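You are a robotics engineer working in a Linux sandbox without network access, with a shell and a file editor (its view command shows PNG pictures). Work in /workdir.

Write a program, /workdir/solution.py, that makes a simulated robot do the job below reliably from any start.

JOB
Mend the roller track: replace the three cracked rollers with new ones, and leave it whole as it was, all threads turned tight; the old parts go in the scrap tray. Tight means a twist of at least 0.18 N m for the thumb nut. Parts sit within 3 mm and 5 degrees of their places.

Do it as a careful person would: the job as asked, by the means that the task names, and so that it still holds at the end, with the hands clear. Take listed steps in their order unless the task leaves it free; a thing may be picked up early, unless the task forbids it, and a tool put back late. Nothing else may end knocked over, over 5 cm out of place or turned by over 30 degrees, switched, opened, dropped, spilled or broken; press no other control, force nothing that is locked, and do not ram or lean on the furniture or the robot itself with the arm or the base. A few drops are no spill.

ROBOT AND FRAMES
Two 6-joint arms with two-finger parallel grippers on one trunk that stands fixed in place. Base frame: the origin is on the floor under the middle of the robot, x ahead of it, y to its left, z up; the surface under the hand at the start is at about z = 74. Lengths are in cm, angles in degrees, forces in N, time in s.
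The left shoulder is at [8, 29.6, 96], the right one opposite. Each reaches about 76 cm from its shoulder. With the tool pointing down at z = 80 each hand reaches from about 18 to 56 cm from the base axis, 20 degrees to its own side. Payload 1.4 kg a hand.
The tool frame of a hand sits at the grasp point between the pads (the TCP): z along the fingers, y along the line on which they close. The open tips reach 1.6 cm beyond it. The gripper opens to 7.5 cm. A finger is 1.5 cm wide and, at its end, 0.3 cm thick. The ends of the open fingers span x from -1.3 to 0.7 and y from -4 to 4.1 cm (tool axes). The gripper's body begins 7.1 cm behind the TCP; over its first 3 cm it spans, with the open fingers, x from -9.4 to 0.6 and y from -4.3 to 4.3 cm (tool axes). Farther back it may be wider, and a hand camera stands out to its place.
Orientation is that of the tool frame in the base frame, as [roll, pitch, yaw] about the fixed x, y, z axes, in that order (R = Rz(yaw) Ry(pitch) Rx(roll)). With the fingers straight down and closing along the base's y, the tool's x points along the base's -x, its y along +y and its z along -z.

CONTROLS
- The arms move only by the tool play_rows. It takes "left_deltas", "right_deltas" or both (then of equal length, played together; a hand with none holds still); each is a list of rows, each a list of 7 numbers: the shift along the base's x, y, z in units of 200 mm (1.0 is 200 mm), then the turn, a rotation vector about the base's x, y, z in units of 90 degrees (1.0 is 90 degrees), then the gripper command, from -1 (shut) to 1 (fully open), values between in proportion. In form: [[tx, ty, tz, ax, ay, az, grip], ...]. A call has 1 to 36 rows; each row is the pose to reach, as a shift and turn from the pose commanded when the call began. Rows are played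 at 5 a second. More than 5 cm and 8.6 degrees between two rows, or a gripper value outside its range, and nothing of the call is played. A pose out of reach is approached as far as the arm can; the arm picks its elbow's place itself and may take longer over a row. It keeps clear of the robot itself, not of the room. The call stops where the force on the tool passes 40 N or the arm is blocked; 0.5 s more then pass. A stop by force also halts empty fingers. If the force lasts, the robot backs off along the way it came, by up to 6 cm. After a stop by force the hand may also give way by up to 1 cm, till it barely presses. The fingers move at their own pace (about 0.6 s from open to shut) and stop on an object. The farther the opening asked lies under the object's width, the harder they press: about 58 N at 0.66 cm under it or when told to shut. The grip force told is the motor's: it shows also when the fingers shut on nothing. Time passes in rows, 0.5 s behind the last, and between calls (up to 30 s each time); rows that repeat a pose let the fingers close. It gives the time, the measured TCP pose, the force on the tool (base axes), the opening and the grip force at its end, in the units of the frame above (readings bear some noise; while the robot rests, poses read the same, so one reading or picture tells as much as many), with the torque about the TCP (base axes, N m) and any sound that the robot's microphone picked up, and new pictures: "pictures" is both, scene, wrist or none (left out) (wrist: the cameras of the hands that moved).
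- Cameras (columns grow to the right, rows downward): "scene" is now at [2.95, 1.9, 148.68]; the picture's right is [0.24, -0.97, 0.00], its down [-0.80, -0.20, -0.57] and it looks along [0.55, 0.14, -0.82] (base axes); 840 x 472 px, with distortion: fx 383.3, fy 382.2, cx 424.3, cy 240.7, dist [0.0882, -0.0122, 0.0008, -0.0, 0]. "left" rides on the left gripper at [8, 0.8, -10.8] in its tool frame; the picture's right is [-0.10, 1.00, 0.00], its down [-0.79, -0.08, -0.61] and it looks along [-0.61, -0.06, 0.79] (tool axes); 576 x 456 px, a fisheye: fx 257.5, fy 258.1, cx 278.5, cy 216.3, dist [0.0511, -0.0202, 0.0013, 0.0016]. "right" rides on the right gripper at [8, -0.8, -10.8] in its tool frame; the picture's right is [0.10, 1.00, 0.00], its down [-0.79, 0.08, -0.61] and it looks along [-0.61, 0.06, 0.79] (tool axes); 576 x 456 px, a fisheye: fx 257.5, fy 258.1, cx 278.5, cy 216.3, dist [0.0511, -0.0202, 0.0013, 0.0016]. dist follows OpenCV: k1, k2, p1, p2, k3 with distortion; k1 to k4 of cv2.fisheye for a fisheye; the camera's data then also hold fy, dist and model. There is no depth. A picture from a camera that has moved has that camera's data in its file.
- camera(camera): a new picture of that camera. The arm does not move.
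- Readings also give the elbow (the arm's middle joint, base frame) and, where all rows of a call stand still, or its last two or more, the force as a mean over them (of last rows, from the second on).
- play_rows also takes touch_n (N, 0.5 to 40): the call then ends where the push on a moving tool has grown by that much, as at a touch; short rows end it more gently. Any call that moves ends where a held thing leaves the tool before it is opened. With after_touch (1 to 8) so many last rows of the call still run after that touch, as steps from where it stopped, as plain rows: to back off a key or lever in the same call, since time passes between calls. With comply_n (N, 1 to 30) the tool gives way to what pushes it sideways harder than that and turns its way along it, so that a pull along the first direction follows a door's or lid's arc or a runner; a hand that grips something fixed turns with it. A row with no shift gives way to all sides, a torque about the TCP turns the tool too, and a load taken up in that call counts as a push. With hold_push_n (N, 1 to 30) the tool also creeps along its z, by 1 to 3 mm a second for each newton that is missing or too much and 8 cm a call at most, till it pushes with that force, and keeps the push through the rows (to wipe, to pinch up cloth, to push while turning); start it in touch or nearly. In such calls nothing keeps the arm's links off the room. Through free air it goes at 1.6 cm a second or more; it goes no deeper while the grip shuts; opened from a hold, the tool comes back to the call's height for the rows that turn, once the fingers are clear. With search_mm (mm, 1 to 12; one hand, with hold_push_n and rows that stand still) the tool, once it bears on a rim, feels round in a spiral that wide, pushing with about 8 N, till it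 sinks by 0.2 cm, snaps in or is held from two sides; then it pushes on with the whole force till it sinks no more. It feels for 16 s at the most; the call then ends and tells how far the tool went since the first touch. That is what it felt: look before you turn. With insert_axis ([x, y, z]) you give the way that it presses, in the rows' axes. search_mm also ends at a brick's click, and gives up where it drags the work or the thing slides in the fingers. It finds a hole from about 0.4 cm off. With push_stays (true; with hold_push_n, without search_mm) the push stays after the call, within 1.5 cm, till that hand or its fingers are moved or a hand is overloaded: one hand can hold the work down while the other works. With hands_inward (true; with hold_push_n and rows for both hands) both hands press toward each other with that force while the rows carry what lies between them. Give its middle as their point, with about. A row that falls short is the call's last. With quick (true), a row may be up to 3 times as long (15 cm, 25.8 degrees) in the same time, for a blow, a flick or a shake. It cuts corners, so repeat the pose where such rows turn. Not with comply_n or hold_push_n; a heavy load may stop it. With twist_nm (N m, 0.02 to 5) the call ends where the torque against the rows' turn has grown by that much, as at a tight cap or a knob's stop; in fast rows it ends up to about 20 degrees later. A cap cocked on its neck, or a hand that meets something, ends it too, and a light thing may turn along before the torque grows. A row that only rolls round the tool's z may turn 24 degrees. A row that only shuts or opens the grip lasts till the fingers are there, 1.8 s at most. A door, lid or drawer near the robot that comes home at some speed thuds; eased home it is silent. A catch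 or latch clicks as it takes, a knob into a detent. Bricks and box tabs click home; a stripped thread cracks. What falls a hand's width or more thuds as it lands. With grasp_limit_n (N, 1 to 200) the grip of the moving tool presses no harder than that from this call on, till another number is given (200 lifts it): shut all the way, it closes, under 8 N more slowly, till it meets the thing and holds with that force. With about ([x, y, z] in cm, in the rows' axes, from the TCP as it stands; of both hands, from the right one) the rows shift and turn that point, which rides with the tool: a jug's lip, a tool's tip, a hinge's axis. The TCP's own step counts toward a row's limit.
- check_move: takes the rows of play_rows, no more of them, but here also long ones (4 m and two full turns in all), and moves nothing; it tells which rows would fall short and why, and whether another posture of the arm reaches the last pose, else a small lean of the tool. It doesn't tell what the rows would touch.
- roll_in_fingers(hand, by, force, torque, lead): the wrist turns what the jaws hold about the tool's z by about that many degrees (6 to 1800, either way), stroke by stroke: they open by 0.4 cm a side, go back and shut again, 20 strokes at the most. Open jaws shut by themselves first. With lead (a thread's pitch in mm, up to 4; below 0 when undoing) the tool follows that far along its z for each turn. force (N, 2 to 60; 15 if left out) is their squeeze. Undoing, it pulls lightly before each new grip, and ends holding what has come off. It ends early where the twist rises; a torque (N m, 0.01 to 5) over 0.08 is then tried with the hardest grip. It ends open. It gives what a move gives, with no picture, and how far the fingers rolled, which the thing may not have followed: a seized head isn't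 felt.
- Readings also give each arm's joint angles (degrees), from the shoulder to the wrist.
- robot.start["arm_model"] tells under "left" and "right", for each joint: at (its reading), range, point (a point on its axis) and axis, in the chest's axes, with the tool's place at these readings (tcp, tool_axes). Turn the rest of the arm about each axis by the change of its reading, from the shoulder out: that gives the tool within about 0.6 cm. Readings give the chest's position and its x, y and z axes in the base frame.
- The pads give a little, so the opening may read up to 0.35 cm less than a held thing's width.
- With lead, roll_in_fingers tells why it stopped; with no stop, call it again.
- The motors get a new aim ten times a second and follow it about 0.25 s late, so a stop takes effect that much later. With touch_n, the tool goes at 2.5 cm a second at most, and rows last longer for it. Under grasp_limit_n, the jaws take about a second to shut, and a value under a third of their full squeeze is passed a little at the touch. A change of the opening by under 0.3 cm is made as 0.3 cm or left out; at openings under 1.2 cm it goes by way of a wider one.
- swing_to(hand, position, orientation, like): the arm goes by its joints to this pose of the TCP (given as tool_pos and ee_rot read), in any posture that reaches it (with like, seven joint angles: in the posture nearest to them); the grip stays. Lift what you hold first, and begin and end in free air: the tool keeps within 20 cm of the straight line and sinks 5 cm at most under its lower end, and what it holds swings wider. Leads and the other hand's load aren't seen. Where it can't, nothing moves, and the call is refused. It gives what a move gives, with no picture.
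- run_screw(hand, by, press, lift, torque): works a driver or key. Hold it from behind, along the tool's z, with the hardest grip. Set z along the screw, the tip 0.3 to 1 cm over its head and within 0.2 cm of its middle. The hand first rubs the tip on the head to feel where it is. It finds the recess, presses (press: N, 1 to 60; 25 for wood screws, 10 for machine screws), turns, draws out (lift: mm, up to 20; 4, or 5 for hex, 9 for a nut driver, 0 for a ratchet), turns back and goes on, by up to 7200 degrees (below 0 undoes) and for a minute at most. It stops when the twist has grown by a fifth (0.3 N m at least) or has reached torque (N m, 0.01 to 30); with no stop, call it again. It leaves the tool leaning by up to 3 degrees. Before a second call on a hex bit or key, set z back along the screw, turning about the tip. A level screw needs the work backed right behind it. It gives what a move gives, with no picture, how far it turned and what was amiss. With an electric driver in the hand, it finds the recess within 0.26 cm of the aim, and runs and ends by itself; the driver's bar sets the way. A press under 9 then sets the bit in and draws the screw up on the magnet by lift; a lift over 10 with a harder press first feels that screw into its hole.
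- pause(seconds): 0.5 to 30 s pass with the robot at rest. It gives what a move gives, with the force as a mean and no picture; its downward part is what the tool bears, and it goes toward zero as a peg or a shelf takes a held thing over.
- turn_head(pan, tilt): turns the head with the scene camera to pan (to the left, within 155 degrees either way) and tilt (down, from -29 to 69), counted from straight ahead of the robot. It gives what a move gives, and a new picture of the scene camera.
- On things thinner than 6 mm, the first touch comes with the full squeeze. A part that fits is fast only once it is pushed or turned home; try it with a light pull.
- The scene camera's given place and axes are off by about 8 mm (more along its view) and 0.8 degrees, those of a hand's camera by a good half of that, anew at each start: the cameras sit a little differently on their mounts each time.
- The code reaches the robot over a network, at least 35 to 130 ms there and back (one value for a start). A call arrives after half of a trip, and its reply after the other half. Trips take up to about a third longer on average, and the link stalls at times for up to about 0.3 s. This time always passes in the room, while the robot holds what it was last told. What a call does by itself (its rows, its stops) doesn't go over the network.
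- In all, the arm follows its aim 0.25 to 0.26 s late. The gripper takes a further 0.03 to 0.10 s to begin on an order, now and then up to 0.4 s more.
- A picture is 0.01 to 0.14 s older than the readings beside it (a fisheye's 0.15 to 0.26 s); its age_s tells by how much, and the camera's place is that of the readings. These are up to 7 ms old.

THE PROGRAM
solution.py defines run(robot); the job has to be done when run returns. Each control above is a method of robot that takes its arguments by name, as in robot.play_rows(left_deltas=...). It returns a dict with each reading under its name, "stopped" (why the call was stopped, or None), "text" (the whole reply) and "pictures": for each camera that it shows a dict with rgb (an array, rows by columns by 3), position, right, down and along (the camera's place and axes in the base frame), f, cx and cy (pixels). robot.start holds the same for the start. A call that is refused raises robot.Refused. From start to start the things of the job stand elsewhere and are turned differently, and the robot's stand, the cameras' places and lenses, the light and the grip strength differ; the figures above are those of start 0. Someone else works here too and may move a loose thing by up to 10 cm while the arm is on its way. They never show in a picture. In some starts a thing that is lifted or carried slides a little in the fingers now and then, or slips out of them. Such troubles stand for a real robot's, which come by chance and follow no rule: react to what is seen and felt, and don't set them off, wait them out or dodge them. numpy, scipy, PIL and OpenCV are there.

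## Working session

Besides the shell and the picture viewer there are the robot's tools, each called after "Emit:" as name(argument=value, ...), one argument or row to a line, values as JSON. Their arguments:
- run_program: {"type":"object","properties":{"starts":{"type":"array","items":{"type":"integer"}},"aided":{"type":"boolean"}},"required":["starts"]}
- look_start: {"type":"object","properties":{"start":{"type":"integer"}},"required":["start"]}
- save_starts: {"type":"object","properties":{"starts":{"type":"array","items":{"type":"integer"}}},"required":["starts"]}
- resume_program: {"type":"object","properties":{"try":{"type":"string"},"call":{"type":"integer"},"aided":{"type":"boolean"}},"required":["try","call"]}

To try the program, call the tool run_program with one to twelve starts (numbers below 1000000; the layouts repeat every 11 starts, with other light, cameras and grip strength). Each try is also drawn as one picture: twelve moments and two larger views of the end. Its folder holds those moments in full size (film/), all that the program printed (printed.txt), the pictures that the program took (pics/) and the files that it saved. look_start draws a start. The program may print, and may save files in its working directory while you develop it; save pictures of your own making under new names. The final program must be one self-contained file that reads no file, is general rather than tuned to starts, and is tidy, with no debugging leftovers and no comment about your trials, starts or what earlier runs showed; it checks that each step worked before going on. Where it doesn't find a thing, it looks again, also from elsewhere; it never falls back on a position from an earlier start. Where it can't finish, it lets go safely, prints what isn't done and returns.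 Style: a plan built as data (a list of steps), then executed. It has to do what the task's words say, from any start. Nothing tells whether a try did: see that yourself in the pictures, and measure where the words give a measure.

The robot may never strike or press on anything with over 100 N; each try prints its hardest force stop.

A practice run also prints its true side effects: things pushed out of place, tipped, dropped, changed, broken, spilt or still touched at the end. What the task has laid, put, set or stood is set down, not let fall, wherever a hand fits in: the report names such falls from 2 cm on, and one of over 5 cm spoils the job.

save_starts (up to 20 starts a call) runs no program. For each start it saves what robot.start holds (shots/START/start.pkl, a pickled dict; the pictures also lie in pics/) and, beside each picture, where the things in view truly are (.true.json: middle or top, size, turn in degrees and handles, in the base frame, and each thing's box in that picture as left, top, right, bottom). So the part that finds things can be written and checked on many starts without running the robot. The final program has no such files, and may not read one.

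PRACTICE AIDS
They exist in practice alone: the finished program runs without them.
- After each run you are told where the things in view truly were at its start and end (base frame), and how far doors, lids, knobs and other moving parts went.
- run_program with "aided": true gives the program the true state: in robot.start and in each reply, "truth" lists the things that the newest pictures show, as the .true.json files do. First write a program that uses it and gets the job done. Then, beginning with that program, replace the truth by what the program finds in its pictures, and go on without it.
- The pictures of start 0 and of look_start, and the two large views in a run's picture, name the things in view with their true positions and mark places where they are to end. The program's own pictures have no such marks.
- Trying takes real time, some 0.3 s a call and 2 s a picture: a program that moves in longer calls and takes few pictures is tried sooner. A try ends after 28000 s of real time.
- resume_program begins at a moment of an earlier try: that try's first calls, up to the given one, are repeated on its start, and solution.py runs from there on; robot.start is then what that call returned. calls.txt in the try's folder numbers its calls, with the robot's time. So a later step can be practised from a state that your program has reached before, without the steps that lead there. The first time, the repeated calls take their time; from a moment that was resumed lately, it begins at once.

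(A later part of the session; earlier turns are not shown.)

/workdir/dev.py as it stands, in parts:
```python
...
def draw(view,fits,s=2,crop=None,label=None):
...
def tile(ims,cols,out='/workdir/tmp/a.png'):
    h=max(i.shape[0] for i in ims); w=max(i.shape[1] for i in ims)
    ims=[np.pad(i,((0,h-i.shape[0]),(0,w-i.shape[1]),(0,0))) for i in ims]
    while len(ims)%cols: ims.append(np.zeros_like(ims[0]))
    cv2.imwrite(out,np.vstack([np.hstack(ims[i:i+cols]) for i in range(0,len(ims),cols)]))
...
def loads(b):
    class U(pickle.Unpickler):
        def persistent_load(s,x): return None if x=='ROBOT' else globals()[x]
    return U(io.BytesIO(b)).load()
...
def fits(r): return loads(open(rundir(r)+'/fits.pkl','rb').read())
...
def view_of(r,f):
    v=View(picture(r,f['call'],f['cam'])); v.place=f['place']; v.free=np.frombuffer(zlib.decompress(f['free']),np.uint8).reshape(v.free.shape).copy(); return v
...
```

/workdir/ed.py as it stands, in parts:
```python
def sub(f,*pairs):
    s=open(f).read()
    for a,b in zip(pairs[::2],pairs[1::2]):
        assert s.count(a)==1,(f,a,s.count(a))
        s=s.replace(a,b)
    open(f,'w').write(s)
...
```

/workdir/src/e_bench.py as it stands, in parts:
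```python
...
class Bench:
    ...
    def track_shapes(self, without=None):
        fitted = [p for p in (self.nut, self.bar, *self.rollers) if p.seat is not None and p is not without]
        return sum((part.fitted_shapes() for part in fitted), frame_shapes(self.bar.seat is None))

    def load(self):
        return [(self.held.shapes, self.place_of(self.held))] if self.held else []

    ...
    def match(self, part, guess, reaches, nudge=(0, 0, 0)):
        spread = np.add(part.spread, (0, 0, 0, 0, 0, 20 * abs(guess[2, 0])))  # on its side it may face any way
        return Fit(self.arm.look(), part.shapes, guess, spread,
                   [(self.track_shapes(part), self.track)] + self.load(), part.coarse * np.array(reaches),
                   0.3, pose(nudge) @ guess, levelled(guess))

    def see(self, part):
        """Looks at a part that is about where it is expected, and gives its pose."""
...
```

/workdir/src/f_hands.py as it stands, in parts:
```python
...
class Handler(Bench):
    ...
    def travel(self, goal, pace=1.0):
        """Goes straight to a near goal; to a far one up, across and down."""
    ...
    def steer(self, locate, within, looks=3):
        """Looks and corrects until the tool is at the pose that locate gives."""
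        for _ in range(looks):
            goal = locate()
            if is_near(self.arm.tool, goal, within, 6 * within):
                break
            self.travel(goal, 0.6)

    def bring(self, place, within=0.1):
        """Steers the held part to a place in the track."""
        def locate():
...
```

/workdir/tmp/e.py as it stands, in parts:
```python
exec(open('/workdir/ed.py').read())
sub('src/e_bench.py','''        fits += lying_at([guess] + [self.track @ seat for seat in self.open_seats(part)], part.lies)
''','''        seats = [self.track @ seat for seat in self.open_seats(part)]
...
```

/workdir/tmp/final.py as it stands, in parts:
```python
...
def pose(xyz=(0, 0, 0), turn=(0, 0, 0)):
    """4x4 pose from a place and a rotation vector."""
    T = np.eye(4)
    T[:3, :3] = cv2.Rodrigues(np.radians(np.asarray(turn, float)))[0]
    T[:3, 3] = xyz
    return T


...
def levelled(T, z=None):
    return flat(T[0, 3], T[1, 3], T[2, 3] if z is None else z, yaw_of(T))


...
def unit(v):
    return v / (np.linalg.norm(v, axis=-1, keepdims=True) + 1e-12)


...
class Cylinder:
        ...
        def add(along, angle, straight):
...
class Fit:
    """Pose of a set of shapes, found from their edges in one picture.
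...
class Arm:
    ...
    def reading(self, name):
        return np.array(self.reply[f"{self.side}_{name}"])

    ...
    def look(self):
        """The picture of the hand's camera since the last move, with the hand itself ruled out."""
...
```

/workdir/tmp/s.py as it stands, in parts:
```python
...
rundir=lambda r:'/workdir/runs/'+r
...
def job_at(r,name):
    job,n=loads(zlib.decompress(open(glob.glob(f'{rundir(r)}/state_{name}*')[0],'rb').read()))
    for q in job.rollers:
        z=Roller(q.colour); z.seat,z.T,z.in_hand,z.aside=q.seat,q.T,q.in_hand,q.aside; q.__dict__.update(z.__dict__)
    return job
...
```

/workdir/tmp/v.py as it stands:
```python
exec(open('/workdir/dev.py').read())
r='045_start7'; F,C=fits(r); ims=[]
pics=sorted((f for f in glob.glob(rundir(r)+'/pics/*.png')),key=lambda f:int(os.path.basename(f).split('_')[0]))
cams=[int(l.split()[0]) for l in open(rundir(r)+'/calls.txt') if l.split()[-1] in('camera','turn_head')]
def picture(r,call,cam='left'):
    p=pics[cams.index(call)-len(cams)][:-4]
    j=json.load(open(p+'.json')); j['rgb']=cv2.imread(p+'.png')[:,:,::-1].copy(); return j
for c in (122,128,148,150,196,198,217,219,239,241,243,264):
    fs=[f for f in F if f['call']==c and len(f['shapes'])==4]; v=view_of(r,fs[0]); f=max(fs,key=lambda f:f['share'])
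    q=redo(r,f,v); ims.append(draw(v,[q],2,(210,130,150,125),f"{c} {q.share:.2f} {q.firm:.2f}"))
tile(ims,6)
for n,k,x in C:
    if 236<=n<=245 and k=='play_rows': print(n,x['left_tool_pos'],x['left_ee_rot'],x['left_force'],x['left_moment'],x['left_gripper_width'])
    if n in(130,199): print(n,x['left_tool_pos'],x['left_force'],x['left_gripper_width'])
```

```bash
cd /workdir && python tmp/v.py; cat tmp/s.py; cat build.py harness.py
```

```text
130 [47.5, 14.94, 82.57] [-0.6, 0.2, 0.8] 0.0
199 [46.57, 15.2, 82.21] [0.0, 0.8, -0.1] 0.0
236 [34.95, 13.49, 78.76] [-176.0, 42.4, -174.6] [-0.4, 0.7, 0.5] [0.03, 0.0, 0.01] 4.38
238 [34.49, 13.53, 78.76] [-176.8, 42.1, -175.0] [-1.1, 0.6, -0.3] [0.04, 0.04, -0.02] 4.38
240 [34.69, 13.46, 76.36] [-175.6, 42.7, -174.5] [-4.8, 2.0, 7.8] [-0.18, 0.06, -0.1] 4.36
242 [34.82, 13.49, 76.27] [-176.9, 41.5, -176.0] [-14.7, 4.6, 25.3] [-0.43, 0.16, -0.29] 4.33
244 [34.75, 13.5, 76.41] [-176.2, 42.2, -175.9] [0.0, 0.1, 1.1] [0.03, 0.04, 0.0] 4.38
245 [34.76, 13.5, 76.41] [-176.2, 42.2, -175.8] [-0.9, -0.5, 1.0] [0.0, 0.0, 0.0] 4.38
exec(open('/workdir/dev.py').read())
import time
rundir=lambda r:'/workdir/runs/'+r
def note(*a,**k): print('   ',*a)
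def job_at(r,name):
    job,n=loads(zlib.decompress(open(glob.glob(f'{rundir(r)}/state_{name}*')[0],'rb').read()))
    for q in job.rollers:
        z=Roller(q.colour); z.seat,z.T,z.in_hand,z.aside=q.seat,q.T,q.in_hand,q.aside; q.__dict__.update(z.__dict__)
    return job
def respot(r,state,call,pick):
    job=job_at(r,state); F,_=fits(r); fs=[f for f in F if f['call']==call and len(f['shapes'])<6]
    job.arm.view=view_of(r,fs[0]); job.track=fs[0]['a'][2][0][1]; t=time.time(); print(r,call,end=' ')
    job.spot(pick(job),fs[0]['a'][0]); print('      ',round(time.time()-t,1),'s')
if __name__=='__main__':
    for c in (111,115,119,138,150): respot('044_start7','109',c,lambda j:j.nut)
    for c in (171,186,190,205,221,234): respot('044_start9','169',c,lambda j:[r for r in j.rollers if r.cracked and r.seat is None][0])
"""build.py [state=glob] [plan=list] [extra=file] [troubles=n] [recover=1]"""
import sys,glob,base64
a=dict(x.split('=',1) for x in sys.argv[1:])
s=''.join(open(f).read() for f in sorted(glob.glob('src/[a-z]_*.py')))
st=None
if 'state' in a:
    f,=glob.glob(a['state']); print(f); st=base64.b64encode(open(f,'rb').read()).decode()
s+=open('harness.py').read()+f'\nSTATE={st!r}\nPLAN={a.get("plan")}\nTROUBLES={a.get("troubles",8)}\nRECOVER={a.get("recover",0)}\n'+(open(a['extra']).read() if 'extra' in a else '')
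compile(s,'solution.py','exec'); open('solution.py','w').write(s)

# ---- development harness
import pickle,io,base64,zlib,traceback,time as _time
np.set_printoptions(precision=2,suppress=True,linewidth=200)
class Proxy:
    def __init__(s,r,n=0): s._r=r; s.n=n; s.start=r.start; s.Refused=r.Refused; s.t=r.start.get('time',0); s.truth=r.start.get('truth'); s.pics=0
    def __getattr__(s,k):
        f=getattr(s._r,k)
        def g(**kw):
            r=f(**kw); s.n+=1; r.setdefault("pictures",{}); s.t=r.get('time',s.t)
            if r.get('truth'): s.truth=r['truth']
            for c,p in r['pictures'].items(): p['call']=s.n; p['cam']=c; s.pics+=1
            ex=[l for l in r['text'].split('\n') if l and not l.startswith(('time','left_','right_','chest','head','left joints','right joints','stops so far'))]
            if k=='play_rows' and (r['stopped'] or ex): note('  !!',ex)
            CALLS.append((s.n,k,{a:b for a,b in r.items() if a.startswith('left_') or a=='time'}))
            return r
        return g
JOBS=[];FITS=[];CALLS=[];P=None;LOG=[]
def note(*a,job=None,name=None):
    if job: snapshot(job,name)
    if name=='trouble': a+=([(f.name,f.lineno) for f in traceback.extract_tb(a[2].__traceback__)[1:]],)
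    LOG.append(' '.join([f'[{P.n} {P.t:.0f}s]']+[str(np.round(x,2) if isinstance(x,(float,np.ndarray,np.floating)) else x) for x in a])); open('log.txt','a').write(LOG[-1]+'\n')
def _dumps(o):
    class K(pickle.Pickler):
        def persistent_id(s,x):
            if isinstance(x,Proxy): return 'ROBOT'
            if isinstance(x,type) and globals().get(x.__name__) is x and x.__name__ in ('Job','Arm','Box','Cylinder','Line','Roller','Bar','Nut','Tray','TopView','View'): return x.__name__
    b=io.BytesIO(); K(b,2).dump(o); return b.getvalue()
def _loads(b):
    class U(pickle.Unpickler):
        def persistent_load(s,x): return P if x=='ROBOT' else globals()[x]
    return U(io.BytesIO(b)).load()
_Fit=Fit
class Fit(_Fit):
    def __init__(s,view,shapes,*a,**kw):
        _Fit.__init__(s,view,shapes,*a,**kw)
        if not hasattr(view,'zfree'): view.zfree=zlib.compress(view.free.tobytes(),1)
        FITS.append(dict(call=view.lens.get('call'),cam=view.lens.get('cam'),place=view.place.copy(),free=view.zfree,shapes=shapes,a=a,kw=kw,T=s.T,share=s.share,count=s.count))
def snapshot(job,name):
    import copy
    j=copy.copy(job); j.arm=copy.copy(job.arm); j.arm.view=None; j.idle_arm=copy.copy(job.idle_arm); j.idle_arm.reply={a:b for a,b in job.idle_arm.reply.items() if a not in('pictures','truth')}
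    j.arm.reply={a:b for a,b in job.arm.reply.items() if a not in('pictures','truth')}
    if j.ground: j.ground=copy.copy(j.ground); j.ground.maps={'table':np.round(j.ground.maps['table'],1)}; j.ground.points=j.ground.seen=None
    open(f'state_{P.n}_{name}.pkl','wb').write(zlib.compress(_dumps((j,P.n))))
def restore(b):
    job,n=_loads(zlib.decompress(b))
    g=job.ground
    if g: g.points=np.dstack([np.moveaxis(np.indices(g.SIZE),0,-1)*g.CELL+g.CORNER,np.full(g.SIZE,g.height)])
    for r in job.rollers:
        q=Roller(r.colour); q.seat,q.T,q.in_hand,q.aside=r.seat,r.T,r.in_hand,r.aside; r.__dict__.update(q.__dict__)
    return job,n
_run=run
def run(robot):
    global P,Job,make_plan
    P=Proxy(robot); t0=_time.time()
    try:
        if STATE:
            job,P.n=restore(base64.b64decode(STATE)); J=Job
            if RECOVER: job.get_clear()
            else:
                once=[J.take_stock]
                def skip(self): J.take_stock=once[0]
                J.take_stock=skip
            J.__init__=lambda self,robot: self.__dict__.update(job.__dict__) or JOBS.append(self)
        if PLAN:
            real=make_plan; todo=[PLAN]
            make_plan=lambda job: [(p[0],p[0],p[1:]) for p in todo.pop()] if todo else real(job)
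        _run(P); note("END")
        if STATE: snapshot(JOBS[-1],"end")
    except Exception: note(traceback.format_exc()); print(traceback.format_exc()[-600:])
    finally:
        open('fits.pkl','wb').write(_dumps((FITS,CALLS))); print(f'pics {P.pics} real {_time.time()-t0:.0f}s')
```

```bash
cd /workdir && ./lq 045_start7 220 | tail -70; head -c 1500 runs/045_start7/*.txt | head -60; ls runs/045_start7 | head -30
```

```text
[111 282s] spot thumb nut None 0
[115 299s] spot thumb nut 0.7, 0.68, 45, [ 45.79, 15.35, 81.11, 0.01, 177.24, 0.08], 0.3 3
[115 299s] crowding 0
[129 329s] take thumb nut [-0.12 0.01 -0.24 0.12 0.14 0.01]
[130 330s] TROUBLE remove_nut the thumb nut is not between the fingers [remove_nut, find, take]
[141 356s] spot thumb nut 0.9, 0.87, 66, [ 45.38, 15.72, 80.99, 0.01, 177.18, -0.31], 2.6 1
[141 356s] crowding 0
[150 373s] unseen thumb nut 0.67 0.3 32
[150 373s] TROUBLE take off the near thumb nut the thumb nut is not where it was [remove_nut, find, take, steer, <lambda>, see]
[161 399s] spot thumb nut 0.73, 0.72, 60, [ 45.48, 15.66, 81.03, 0.01, 177.41, -0.05], 1.1 3
[161 399s] crowding 0
[174 426s] unseen thumb nut 0.61 0.28 30
[174 426s] TROUBLE take off the near thumb nut the thumb nut is not where it was [remove_nut, find, take, steer, <lambda>, see]
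[185 452s] spot thumb nut 0.83, 0.83, 48, [ 45.61, 15.83, 81.16, 0.06, 177.32, -1.56], 2.1 3
[185 452s] crowding 0
[198 477s] take thumb nut [-0.09 -0.01 0.03 0.04 0.14 0.05]
[199 478s] TROUBLE take off the near thumb nut the thumb nut is not between the fingers [remove_nut, find, take]
[210 504s] spot thumb nut 0.85, 0.86, 62, [ 34.32, 14.84, 74.57, 0.04, 177.36, -1.54], 12.9 2
[210 504s] crowding 0
[219 522s] unseen thumb nut 0.47 0.29 36
[219 522s] TROUBLE take off the near thumb nut the thumb nut is not where it was [remove_nut, find, take, steer, <lambda>, see]
[230 549s] spot thumb nut 0.99, 0.98, 77, [ 34.06, 14.07, 74.59, 0.04, 177.36, -1.54], 1.2 6
[230 549s] crowding 0
[244 574s] !! [stopped in row 3 left hand: the force on the tool passed its limit at 42 N the readings are from after the stop; the commanded pose is now the measured one]
[244 574s] TROUBLE take off the near thumb nut stopped in row 3 left hand: the force on the tool passed its limit at 42 N the readings are from after the stop [remove_nut, find, take, steer, travel, settle, press, play]
[255 600s] spot thumb nut 0.99, 0.99, 76, [ 34.11, 14.16, 74.62, 0.03, 177.35, -1.54], 1.2 7
[255 600s] crowding 0
[264 618s] unseen thumb nut 0.49 0.27 39
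[264 618s] TROUBLE take off the near thumb nut the thumb nut is not where it was [remove_nut, find, take, steer, <lambda>, see]
[264 618s] Traceback most recent call last:
 File "solution.py", line 1780, in run
 _runP; note"END"
 ~~~~^^^
 File "solution.py", line 1711, in run
 job.give_up
 ~~~~~~~~~~~^^
 File "solution.py", line 1816, in stop
 def stopself: raise SystemError
 ^^^^^^^^^^^^^^^^^
SystemError

==> runs/045_start7/calls.txt <==
1 1.0 s play_rows
2 4.0 s play_rows
3 4.0 s camera
4 9.4 s play_rows
5 9.4 s camera
6 16.4 s play_rows
7 16.5 s camera
8 20.4 s play_rows
9 20.5 s camera
10 25.0 s play_rows
11 25.1 s camera
12 30.6 s play_rows
13 30.6 s camera
14 38.8 s play_rows
15 38.9 s camera
16 42.3 s play_rows
17 42.3 s camera
18 43.6 s play_rows
19 43.6 s camera
20 46.7 s play_rows
21 46.8 s camera
22 48.0 s play_rows
23 48.0 s camera
24 52.5 s play_rows
25 53.6 s play_rows
26 59.8 s play_rows
27 61.0 s play_rows
28 65.3 s play_rows
29 66.5 s play_rows
30 72.6 s play_rows
31 73.8 s play_rows
32 78.2 s play_rows
33 79.3 s play_rows
34 85.5 s play_rows
35 86.7 s play_rows
36 91.1 s play_rows
37 92.2 s play_rows
38 98.4 s play_rows
39 98.5 s camera
40 99.7 s play_rows
41 104.0 s play_rows
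42 105.2 s play_rows
43 111.4 s play_rows
44 112.5 s play_rows
45 116.9 s play_rows
46 118.1 s play_rows
47 124.2 s play_rows
48 125.4 s play_rows
49 129.7 s play_rows
50 130.9 s play_rows
51 137.1 s play_rows
52 138.2 s play_rows
53 142.6 s play_rows
54 143.7 s play_rows
55 149.9 s play_rows
56 150.0 s camera
57 151.2 s play_rows
58 155.7 s play_rows
59 156.8 s play_rows
calls.txt
film
film.png
fits.pkl
log.txt
pics
printed.txt
solution.py
state_109_remove_nut.pkl
state_130_trouble.pkl
state_139_remove_nut.pkl
state_150_trouble.pkl
state_159_remove_nut.pkl
state_174_trouble.pkl
state_183_remove_nut.pkl
state_199_trouble.pkl
state_208_remove_nut.pkl
state_219_trouble.pkl
state_228_remove_nut.pkl
state_244_trouble.pkl
state_253_remove_nut.pkl
state_264_trouble.pkl
```

View /workdir/tmp/a.png

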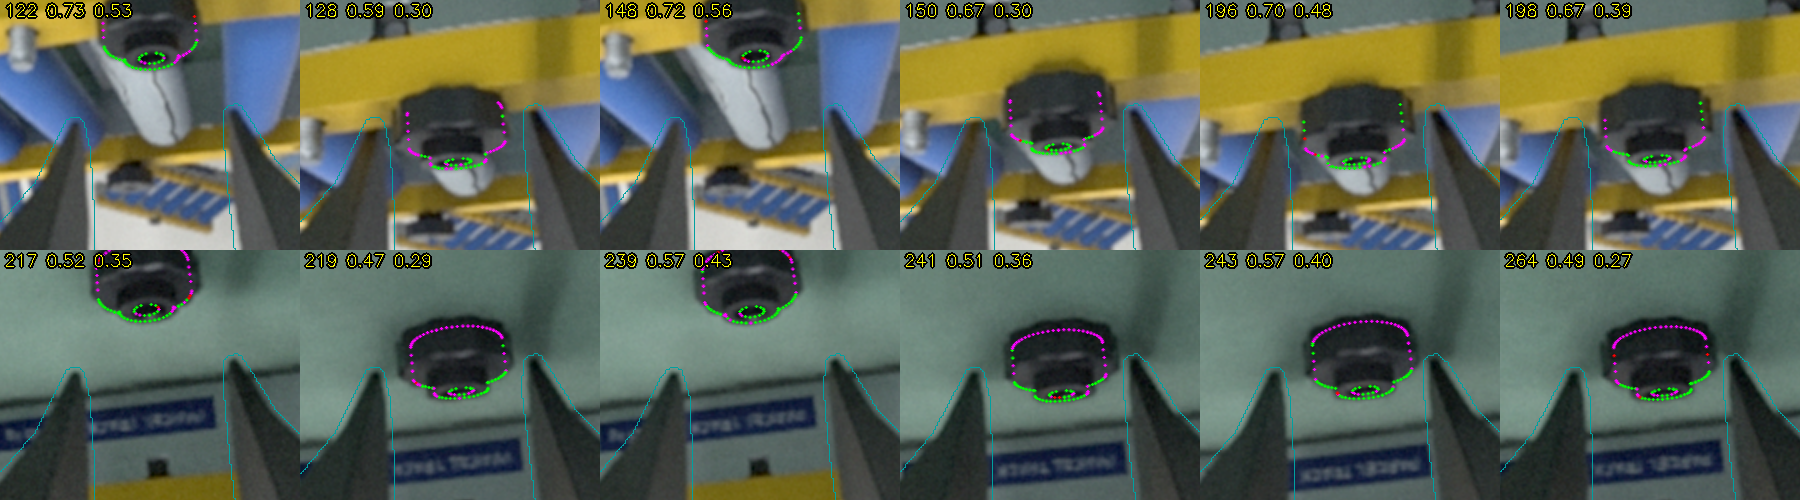

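```bash
cd /workdir && cat ed.py && python - <<'E'
exec(open('ed.py').read())
sub('src/e_bench.py','''        spread = np.add(part.spread, (0, 0, 0, 0, 0, 20 * abs(guess[2, 0])))  # on its side it may face any way
        return Fit(self.arm.look(), part.shapes, guess, spread,
                   [(self.track_shapes(part), self.track)] + self.load(), part.coarse * np.array(reaches),
                   0.3, pose(nudge) @ guess, levelled(guess))
''','''        view, spread = self.arm.look(), np.array(part.spread, float)
        spread[5] += 20 * abs(guess[2, 0])  # on its side it may face any way
        if unit(view.place[:3, 3] - guess[:3, 3])[2] < 0.55:  # seen from low down, only its size tells how far it is
            spread[2] = max(spread[2], 0.7)
        return Fit(view, part.shapes, guess, spread, [(self.track_shapes(part), self.track)] + self.load(),
                   part.coarse * np.array(reaches), 0.3, pose(nudge) @ guess, levelled(guess))
''')
E
cat > tmp/w.py <<'E'
exec(open('/workdir/tmp/s.py').read())
r='045_start7'; F,C=fits(r); ims=[]
pics=sorted((f for f in glob.glob(rundir(r)+'/pics/*.png')),key=lambda f:int(os.path.basename(f).split('_')[0]))
cams=[int(l.split()[0]) for l in open(rundir(r)+'/calls.txt') if l.split()[-1] in('camera','turn_head')]
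def picture(r,call,cam='left'):
    p=pics[cams.index(call)-len(cams)][:-4]
    j=json.load(open(p+'.json')); j['rgb']=cv2.imread(p+'.png')[:,:,::-1].copy(); return j
job=job_at(r,'109')
for chain in ((122,128),(148,150),(196,198),(217,219),(239,241,243),(264,)):
  for k,c in enumerate(chain):
    fs=[f for f in F if f['call']==c and len(f['shapes'])==4]; job.arm.view=v=view_of(r,fs[0]); job.track=fs[0]['a'][2][0][1]
    if k==0: job.nut.T=fs[0]['a'][0]
    g=job.nut.T; job.nut.seat=None
    try: job.see(job.nut)
    except Trouble as e: print(e)
    q=job.match(job.nut,job.nut.T,(3,2)); print(c,unit(v.place[:3,3]-g[:3,3])[2].round(2),g[:3,3],job.nut.T[:3,3],round(q.share,2),round(q.firm,2),q.count)
    ims.append(draw(v,[q],2,(210,130,150,125),f"{c} {q.share:.2f} {q.firm:.2f}"))
tile(ims,6)
E
python tmp/w.py
```

```text
def sub(f,*pairs):
    s=open(f).read()
    for a,b in zip(pairs[::2],pairs[1::2]):
        assert s.count(a)==1,(f,a,s.count(a))
        s=s.replace(a,b)
    open(f,'w').write(s)
def between(f,a,b,new):
    s=open(f).read(); assert s.count(a)==1,(a,s.count(a)); i=s.index(a); j=s.index(b,i+len(a)) if b else len(s)
    open(f,'w').write(s[:i]+new+s[j:])
044_start7 111     spot thumb nut None 0
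       5.0 s
044_start7 115     spot thumb nut None 0
       5.9 s
044_start7 119     spot thumb nut (0.71, 0.7, 43, array([ 45.87,  15.39,  80.98,  -0.  , 177.11,  -0.05]), np.float64(0.3)) 5
       5.0 s
044_start7 138     spot thumb nut None 0
       5.4 s
044_start7 150     spot thumb nut None 0
       2.7 s
044_start9 171     spot cracked roller (0.82, 0.77, 194, array([49.34,  8.43, 80.44, -0.46,  5.64,  1.25]), np.float64(1.8)) 8
       4.1 s
044_start9 186     spot cracked roller None 0
       3.8 s
044_start9 190     spot cracked roller (0.81, 0.8, 191, array([49.29,  8.5 , 80.52, -0.44,  5.51,  1.25]), np.float64(3.7)) 2
       3.9 s
044_start9 205     spot cracked roller None 0
       4.5 s
044_start9 221     spot cracked roller None 0
       4.5 s
044_start9 234     spot cracked roller (0.85, 0.81, 203, array([49.35,  8.46, 80.43, -0.53,  5.72,  1.37]), np.float64(1.0)) 6
       1.3 s
122 0.42 [47.11 15.14 81.11] [46.4  15.26 81.35] 0.75 0.62 63
128 0.26 [46.4  15.26 81.35] [46.1  15.15 81.53] 0.7 0.56 46
148 0.43 [46.87 15.39 80.99] [45.93 15.52 81.28] 0.79 0.62 62
150 0.27 [45.93 15.52 81.28] [45.58 15.52 81.52] 0.71 0.6 51
196 0.25 [47.4  15.49 81.17] [46.07 15.5  81.42] 0.72 0.57 52
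198 0.26 [46.07 15.5  81.42] [45.94 15.43 81.45] 0.71 0.55 52
217 0.42 [35.44 13.95 74.58] [34.28 13.92 74.98] 0.83 0.61 70
219 0.27 [34.28 13.92 74.98] [34.09 13.97 75.03] 0.82 0.56 72
239 0.43 [35.13 13.84 74.6 ] [34.29 13.91 74.97] 0.82 0.71 73
241 0.28 [34.29 13.91 74.97] [34.11 14.   75.06] 0.77 0.63 73
243 0.29 [34.11 14.   75.06] [34.16 14.06 74.91] 0.83 0.64 72
264 0.28 [35.06 13.87 74.64] [34.07 13.93 75.04] 0.8 0.6 74
```

View /workdir/tmp/a.png

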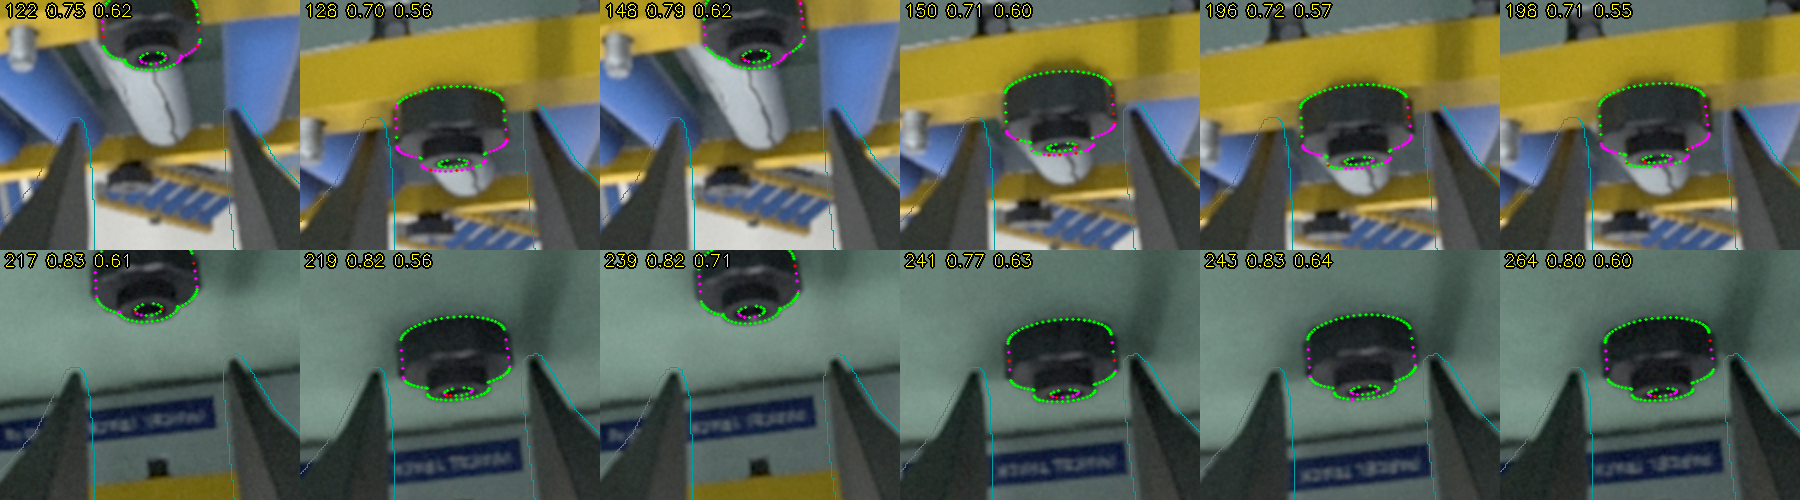

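```bash
cd /workdir && cat > tmp/f.py <<'E'
exec(open('/workdir/dev.py').read())
import re as _re
for d in sorted(glob.glob('runs/041_*')+glob.glob('runs/044_*')):
    F,C=loads(open(d+'/fits.pkl','rb').read())
    log=[(int(m[1]),m[2]) for m in (_re.match(r'\[(\d+) \d+s\] (.*)',l) for l in open(d+'/log.txt')) if m]
    out=[]; fs=[]
    for (n,k,x),(n2,k2,_) in zip(C,C[1:]):
        if k=='play_rows' and k2=='camera' and 'left_force' in x:
            f=np.linalg.norm(x['left_force']); fs.append(f)
            if f>7:
                nxt=[t for c,t in log if n<=c<=n+1]
                if not any(t.startswith(('draw','pushed','down','bar','nut','lowered')) for t in nxt): out.append((n,round(f),[t for c,t in log if c>=n][0][:14]))
    print(d[5:],len(fs),np.percentile(fs,[50,80]).round(1),out)
E
python tmp/f.py 2>&1 | sed 's/np.float64//g' | cut -c1-260
```

```text
041_start201 134 [1.1 1.6] []
041_start202 163 [1.  1.6] []
041_start203 166 [1.1 1.6] []
041_start204 154 [1.  1.5] []
041_start205 182 [1.1 1.6] []
041_start206 163 [1.  1.7] []
041_start207 185 [1.  1.7] []
041_start208 153 [1.1 1.6] []
041_start209 168 [1.1 1.7] []
041_start210 149 [1.  1.6] []
041_start211 164 [1.  1.6] []
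041_start212 161 [1.  1.6] []
044_start1 167 [1.  1.5] []
044_start10 159 [1.  1.6] []
044_start11 150 [1.1 1.8] []
044_start12 162 [1.  1.6] []
044_start2 174 [1.  1.5] []
044_start3 72 [1.2 1.6] []
044_start4 233 [1.  1.4] []
044_start5 174 [1.1 1.7] []
044_start6 162 [1.  1.8] [(148, 8, 'take guide bar'), (150, 11, 'take guide bar'), (153, 11, 'lowered guide ')]
044_start7 74 [0.8 1.3] []
044_start8 137 [1.  1.5] []
044_start9 261 [0.9 1.4] []
```

```bash
cd /workdir && python - <<'E'
exec(open('ed.py').read())
sub('src/f_hands.py','''        """Looks and corrects until the tool is at the pose that locate gives."""
''','''        """Looks and corrects until the tool is at the pose that locate gives, or touches something."""
''','''            self.travel(goal, 0.6)
''','''            self.travel(goal, 0.6)
            if np.linalg.norm(self.arm.reading("force")) > 6:
                break
''')
E
python build.py state='runs/044_start7/state_100_*' recover=1 extra=x5.py plan="[('remove_nut',),('stop',)]"
```

```text
runs/044_start7/state_100_trouble.pkl
```

Emit:
resume_program(
  try="044_start7",
  call=100,
  aided=true,
)

```text
start 7: the program ran to its end; ended at 434 s after 84 calls; force stops 0; side effects: none; picture: runs/046_start7/film.png
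truly, at the start (base frame, cm): track frame middle [54.8, 12.6, 77.6], turned -85.0 degrees; blue roller middle [41.7, 47.7, 76.4], turned -78.0 degrees; blue roller middle [54.1, 20.4, 78.0], turned -85.0 degrees; blue roller middle [42.8, 42.6, 76.4], turned -78.0 degrees; blue roller middle [55.0, 10.0, 78.0], turned -85.0 degrees; blue roller middle [55.5, 4.8, 78.0], turned -85.0 degrees; blue roller middle [43.9, 37.6, 76.4], turned -78.0 degrees; guide bar middle [46.1, 11.8, 79.4], turned -85.0 degrees; guide bar middle [63.5, 13.4, 79.4], turned -85.0 degrees; thumb nut middle [46.1, 11.8, 80.9], turned -85.0 degrees; thumb nut middle [63.5, 13.4, 80.9], turned -85.0 degrees; cracked roller middle [53.6, 25.6, 78.0], turned -85.0 degrees; cracked roller middle [54.6, 15.2, 78.0], turned -85.0 degrees; cracked roller middle [56.0, -0.3, 78.0], turned -85.0 degrees; scrap top [52.8, -13.3, 74.4], turned -90.0 degrees; glasses case middle [37.8, -42.0, 75.8], turned -3.0 degrees
truly, at the end (base frame, cm): track frame middle [54.8, 12.6, 77.6], turned -85.0 degrees; blue roller middle [41.7, 47.7, 76.4], turned -78.0 degrees; blue roller middle [54.1, 20.3, 78.0], turned -85.0 degrees; blue roller middle [42.8, 42.6, 76.4], turned -78.0 degrees; blue roller middle [55.0, 9.9, 78.0], turned -85.0 degrees; blue roller middle [55.5, 4.8, 78.0], turned -85.0 degrees; blue roller middle [43.9, 37.6, 76.4], turned -78.0 degrees; guide bar middle [46.2, 11.7, 79.4], turned -85.0 degrees; guide bar middle [63.5, 13.4, 79.4], turned -85.0 degrees; thumb nut middle [34.4, 11.4, 74.7], turned 67.0 degrees; thumb nut middle [63.5, 13.4, 80.9], turned -85.0 degrees; cracked roller middle [53.6, 25.5, 78.0], turned -85.0 degrees; cracked roller middle [54.6, 15.1,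 78.0], turned -85.0 degrees; cracked roller middle [56.0, -0.4, 78.0], turned -85.0 degrees; scrap top [52.8, -13.3, 74.4], turned -90.0 degrees; glasses case middle [37.8, -42.0, 75.8], turned -3.0 degrees
Traceback (most recent call last):
  File "solution.py", line 1784, in run
    _run(P); note("END")
    ~~~~^^^
  File "solution.py", line 1707, in run
    getattr(job, method)(*arguments)
    ~~~~~~~~~~~~~~~~~~~~^^^^^^^^^^^^
  File "solution.py", line 1820, in stop
    def stop(self): raise SystemError
                    ^^^^^^^^^^^^^^^^^
SystemError

pics 33 real 244s
```

```bash
cd /workdir && ./lq 046_start7 200 | head -30; python build.py state='runs/039_start108/state_105_*' plan="[('adopt',),('once','nut'),('stop',)]" extra=x5.py
```

```text
[111 282s] spot thumb nut None 0
[115 300s] spot thumb nut 0.64, 0.6, 41, [ 45.85, 15.45, 81.03, -0.01, 177.22, -0.05], 0.2 2
[115 300s] crowding 0
[129 330s] take thumb nut [-0. -0.05 -0.07 -0.14 -0.28 0.05]
[137 346s] lowered thumb nut [-0.23 -0.03 -0.01 -0.11 0.09 -0.15] [-0.8 1.1 2.2]
[142 359s] spot thumb nut 0.73, 0.64, 59, [ 36.45, 10.62, 75.44, 60.48, 71.28, -60.03], 0.1 4
[142 359s] crowding 0
[155 387s] take thumb nut [-0.06 0.07 -0.16 -0.04 0.04 0.06]
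[163 403s] lowered thumb nut [ 0.01 0.13 0.57 0.88 -0.7 -0.16] [-4. 1.1 7. ]
[167 412s] spot thumb nut 0.9, 0.87, 73, [35.2 , 10.1 , 74.86, -0.74, -2.85, -0.02], 0.4 5
[167 412s] crowding 0
[173 420s] take thumb nut [-0.09 0.07 -0.06 0.19 0.14 -0.06]
[181 432s] lowered thumb nut [ 0.03 -0.07 0.03 -0.07 -0.21 0.1 ] [0.3 0.4 2.6]
[184 434s] Traceback most recent call last:
 File "solution.py", line 1784, in run
 _runP; note"END"
 ~~~~^^^
 File "solution.py", line 1707, in run
 getattrjob, method*arguments
 ~~~~~~~~~~~~~~~~~~~~^^^^^^^^^^^^
 File "solution.py", line 1820, in stop
 def stopself: raise SystemError
 ^^^^^^^^^^^^^^^^^
SystemError

runs/039_start108/state_105_remove_bar.pkl
```

Emit:
resume_program(
  try="038_start108",
  call=111,
  aided=true,
)

```text
start 108: the program ran to its end; ended at 421 s after 69 calls; force stops 0; side effects: none; picture: runs/047_start108/film.png
truly, at the start (base frame, cm): track frame middle [53.4, 18.4, 77.6], turned -83.0 degrees; blue roller middle [52.0, 55.5, 76.4], turned -84.0 degrees; blue roller middle [52.4, 26.1, 78.0], turned -83.0 degrees; blue roller middle [52.5, 50.4, 76.4], turned -84.0 degrees; blue roller middle [53.7, 15.8, 78.0], turned -83.0 degrees; blue roller middle [54.4, 10.6, 78.0], turned -83.0 degrees; blue roller middle [53.1, 45.2, 76.4], turned -84.0 degrees; guide bar middle [44.8, 17.3, 79.4], turned -83.0 degrees; guide bar middle [62.0, 19.5, 79.4], turned -83.0 degrees; thumb nut middle [44.8, 17.3, 80.9], turned -83.0 degrees; thumb nut middle [62.0, 19.5, 80.9], turned -83.0 degrees; cracked roller middle [51.7, 31.3, 78.0], turned -83.0 degrees; cracked roller middle [53.1, 21.0, 78.0], turned -83.0 degrees; cracked roller middle [55.1, 5.5, 78.0], turned -83.0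 degrees; scrap top [52.8, -8.3, 74.4], turned -90.0 degrees; scrap tray middle [52.8, -8.3, 76.0], turned -90.0 degrees
truly, at the end (base frame, cm): track frame middle [53.4, 18.4, 77.6], turned -83.0 degrees; blue roller middle [52.0, 55.5, 76.4], turned -84.0 degrees; blue roller middle [52.4, 26.2, 78.0], turned -83.0 degrees; blue roller middle [52.5, 50.4, 76.4], turned -84.0 degrees; blue roller middle [53.7, 15.9, 78.0], turned -83.0 degrees; blue roller middle [54.4, 10.7, 78.0], turned -83.0 degrees; blue roller middle [53.1, 45.2, 76.4], turned -84.0 degrees; guide bar middle [44.8, 17.3, 79.4], turned -83.0 degrees; guide bar middle [62.0, 19.5, 79.4], turned -83.0 degrees; thumb nut middle [31.8, 16.2, 74.7], turned -143.0 degrees; thumb nut middle [62.0, 19.5, 80.9], turned -83.0 degrees; cracked roller middle [51.7, 31.4, 78.0], turned -83.0 degrees; cracked roller middle [53.1, 21.0, 78.0], turned -83.0 degrees; cracked roller middle [55.1, 5.6, 78.0], turned -83.0 degrees; scrap top [52.8, -8.3, 74.4], turned -90.0 degrees; glasses case middle [37.8, -37.0, 75.8], turned -3.0 degrees
Traceback (most recent call last):
  File "solution.py", line 1784, in run
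    _run(P); note("END")
    ~~~~^^^
  File "solution.py", line 1707, in run
    getattr(job, method)(*arguments)
    ~~~~~~~~~~~~~~~~~~~~^^^^^^^^^^^^
  File "solution.py", line 1820, in stop
    def stop(self): raise SystemError
                    ^^^^^^^^^^^^^^^^^
SystemError

pics 26 real 171s
```

```bash
cd /workdir && ./lq 047_start108 200 | grep -v -E "^ |^Sys|^$" | head -30; ls runs/028_start23 | grep state | tr '\n' ' '; grep -n "^PLAN\|^RECOVER" runs/03[0-7]_start23/solution.py | cut -c1-200; ls runs | grep start23
```

```text
[110 300s] truth [[37.0, 12.3, 74.7], 158.0]
[112 307s] spot thumb nut 0.97, 0.95, 74, [ 36.89, 12.51, 75.07, 0.01, -178.93, 0.88], 3.5 2
[112 307s] crowding 0
[121 324s] take thumb nut [-0.04 0.12 0. 0.23 0.21 -0.08]
[130 342s] lowered thumb nut [-0.15 0.09 -0.12 0.15 0.33 0.07] [ 0.3 -1.1 -0.4]
[135 355s] spot thumb nut 0.8, 0.74, 63, [ 34.32, 16.47, 75.53, 61.54, 73.69, -63.26], 0.5 5
[135 355s] crowding 0
[145 372s] take thumb nut [ 0.06 -0.03 0.07 -0.14 -0.12 -0.08]
[153 389s] lowered thumb nut [-0.31 0.29 -0.05 0.87 0.43 -0.04] [-0.2 1.2 2.8]
[157 398s] spot thumb nut 0.98, 0.96, 74, [32.35, 16.19, 74.86, -0.46, 0.92, 6.43], 0.9 6
[157 398s] truth [[32.5, 16.0, 74.7], -143.0]
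[157 398s] crowding 0
[163 407s] take thumb nut [ 0.06 0.06 -0. -0. 0.19 -0.05]
[171 418s] lowered thumb nut [-0.02 0.02 0.07 0.08 0.12 0. ] [0.1 0. 2.6]
[174 420s] PUT ASIDE
[174 420s] truth [[31.8, 16.2, 74.7], -143.0]
[174 420s] Traceback most recent call last:
state_102_tip.pkl state_160_tipped.pkl state_176_trouble.pkl state_185_remove_bar.pkl state_206_scrap_roller.pkl state_236_fit_roller.pkl state_272_scrap_roller.pkl state_300_fit_roller.pkl state_334_scrap_roller.pkl state_362_fit_roller.pkl state_395_check_rollers.pkl state_399_seat_bar.pkl state_431_start_nut.pkl state_446_trouble.pkl state_455_start_nut.pkl state_472_trouble.pkl state_482_start_nut.pkl state_504_trouble.pkl state_514_start_nut.pkl state_547_trouble.pkl state_556_start_nut.pkl state_584_trouble.pkl state_593_start_nut.pkl state_609_trouble.pkl state_614_end.pkl runs/030_start23/solution.py:1727:PLAN=[('drops','nut',[((-16,-6,3),(-72,0)),((-17,-6,3),(-72,-50)),((-17,-6,8),(-76,0))]),('drops','bar',[((-14,-2,1.7),(-60,0))]),('stop',)]
runs/030_start23/solution.py:1729:RECOVER=0
runs/031_start23/solution.py:1727:PLAN=[('once','nut'),('stop',)]
runs/031_start23/solution.py:1729:RECOVER=0
runs/032_start23/solution.py:1727:PLAN=[('once','nut'),('flip',70),('once','nut'),('stop',)]
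runs/032_start23/solution.py:1729:RECOVER=0
runs/033_start23/solution.py:1727:PLAN=[('once','nut'),('flip',70),('once','nut'),('stop',)]
runs/033_start23/solution.py:1729:RECOVER=0
runs/034_start23/solution.py:1730:PLAN=[('once','nut'),('flip',70),('once','nut'),('flip',-50),('once','nut'),('stop',)]
runs/034_start23/solution.py:1732:RECOVER=0
runs/035_start23/solution.py:1730:PLAN=[('flip',75),('once','nut'),('stop',)]
runs/035_start23/solution.py:1732:RECOVER=0
runs/036_start23/solution.py:1730:PLAN=[('flip',95),('once','nut'),('stop',)]
runs/036_start23/solution.py:1732:RECOVER=0
022_start23
028_start23
029_start23
030_start23
031_start23
032_start23
033_start23
034_start23
035_start23
036_start23
```

```bash
cd /workdir && cp -r src old/src_047 && cat x6.py && python build.py extra=x6.py
```

```text
import random
_play=Arm.play; _init=Job.__init__; LIVE=[]
def init(self,robot): _init(self,robot); LIVE.append(self)
Job.__init__=init
def where(part):
    return [(t['centre'],t['yaw'],t.get('tilt')) for t in P.truth or [] if t['name']==part.name.replace('sound','blue') and t['centre'][0]<60]
def play(self,path,openings=None,may_stop=False,**kw):
    job=LIVE[-1] if LIVE else None
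    names=[f.name for f in traceback.extract_stack()]
    if job and job.held and self is job.arm and openings is None and not may_stop and job.threaded in(False,) and 'comes_off' not in names and 'rub' not in names and random.random()<(0.05 if 'travel' in names or 'lift' in names else 0.012):
        k=random.randint(1,max(1,len(path)-8))
        _play(self,path[:k],None,**kw)
        note('INJECT',job.held.name,twist_of(job.held_in_track()),[n for n in names[3:-1] if n not in('run','play','press')])
        _play(self,[self.aim]*2,[self.width+1.0]*2); _play(self,[self.aim]*2,[0]*2)
        raise Trouble('injected slip')
    return _play(self,path,openings,may_stop,**kw)
Arm.play=play
def quick(self): self.arm.set_jaws(4.3); self.arm.move(raised(self.arm.aim, 5), pace=0.6); self.tight=True
Job.tighten_nut=quick
```

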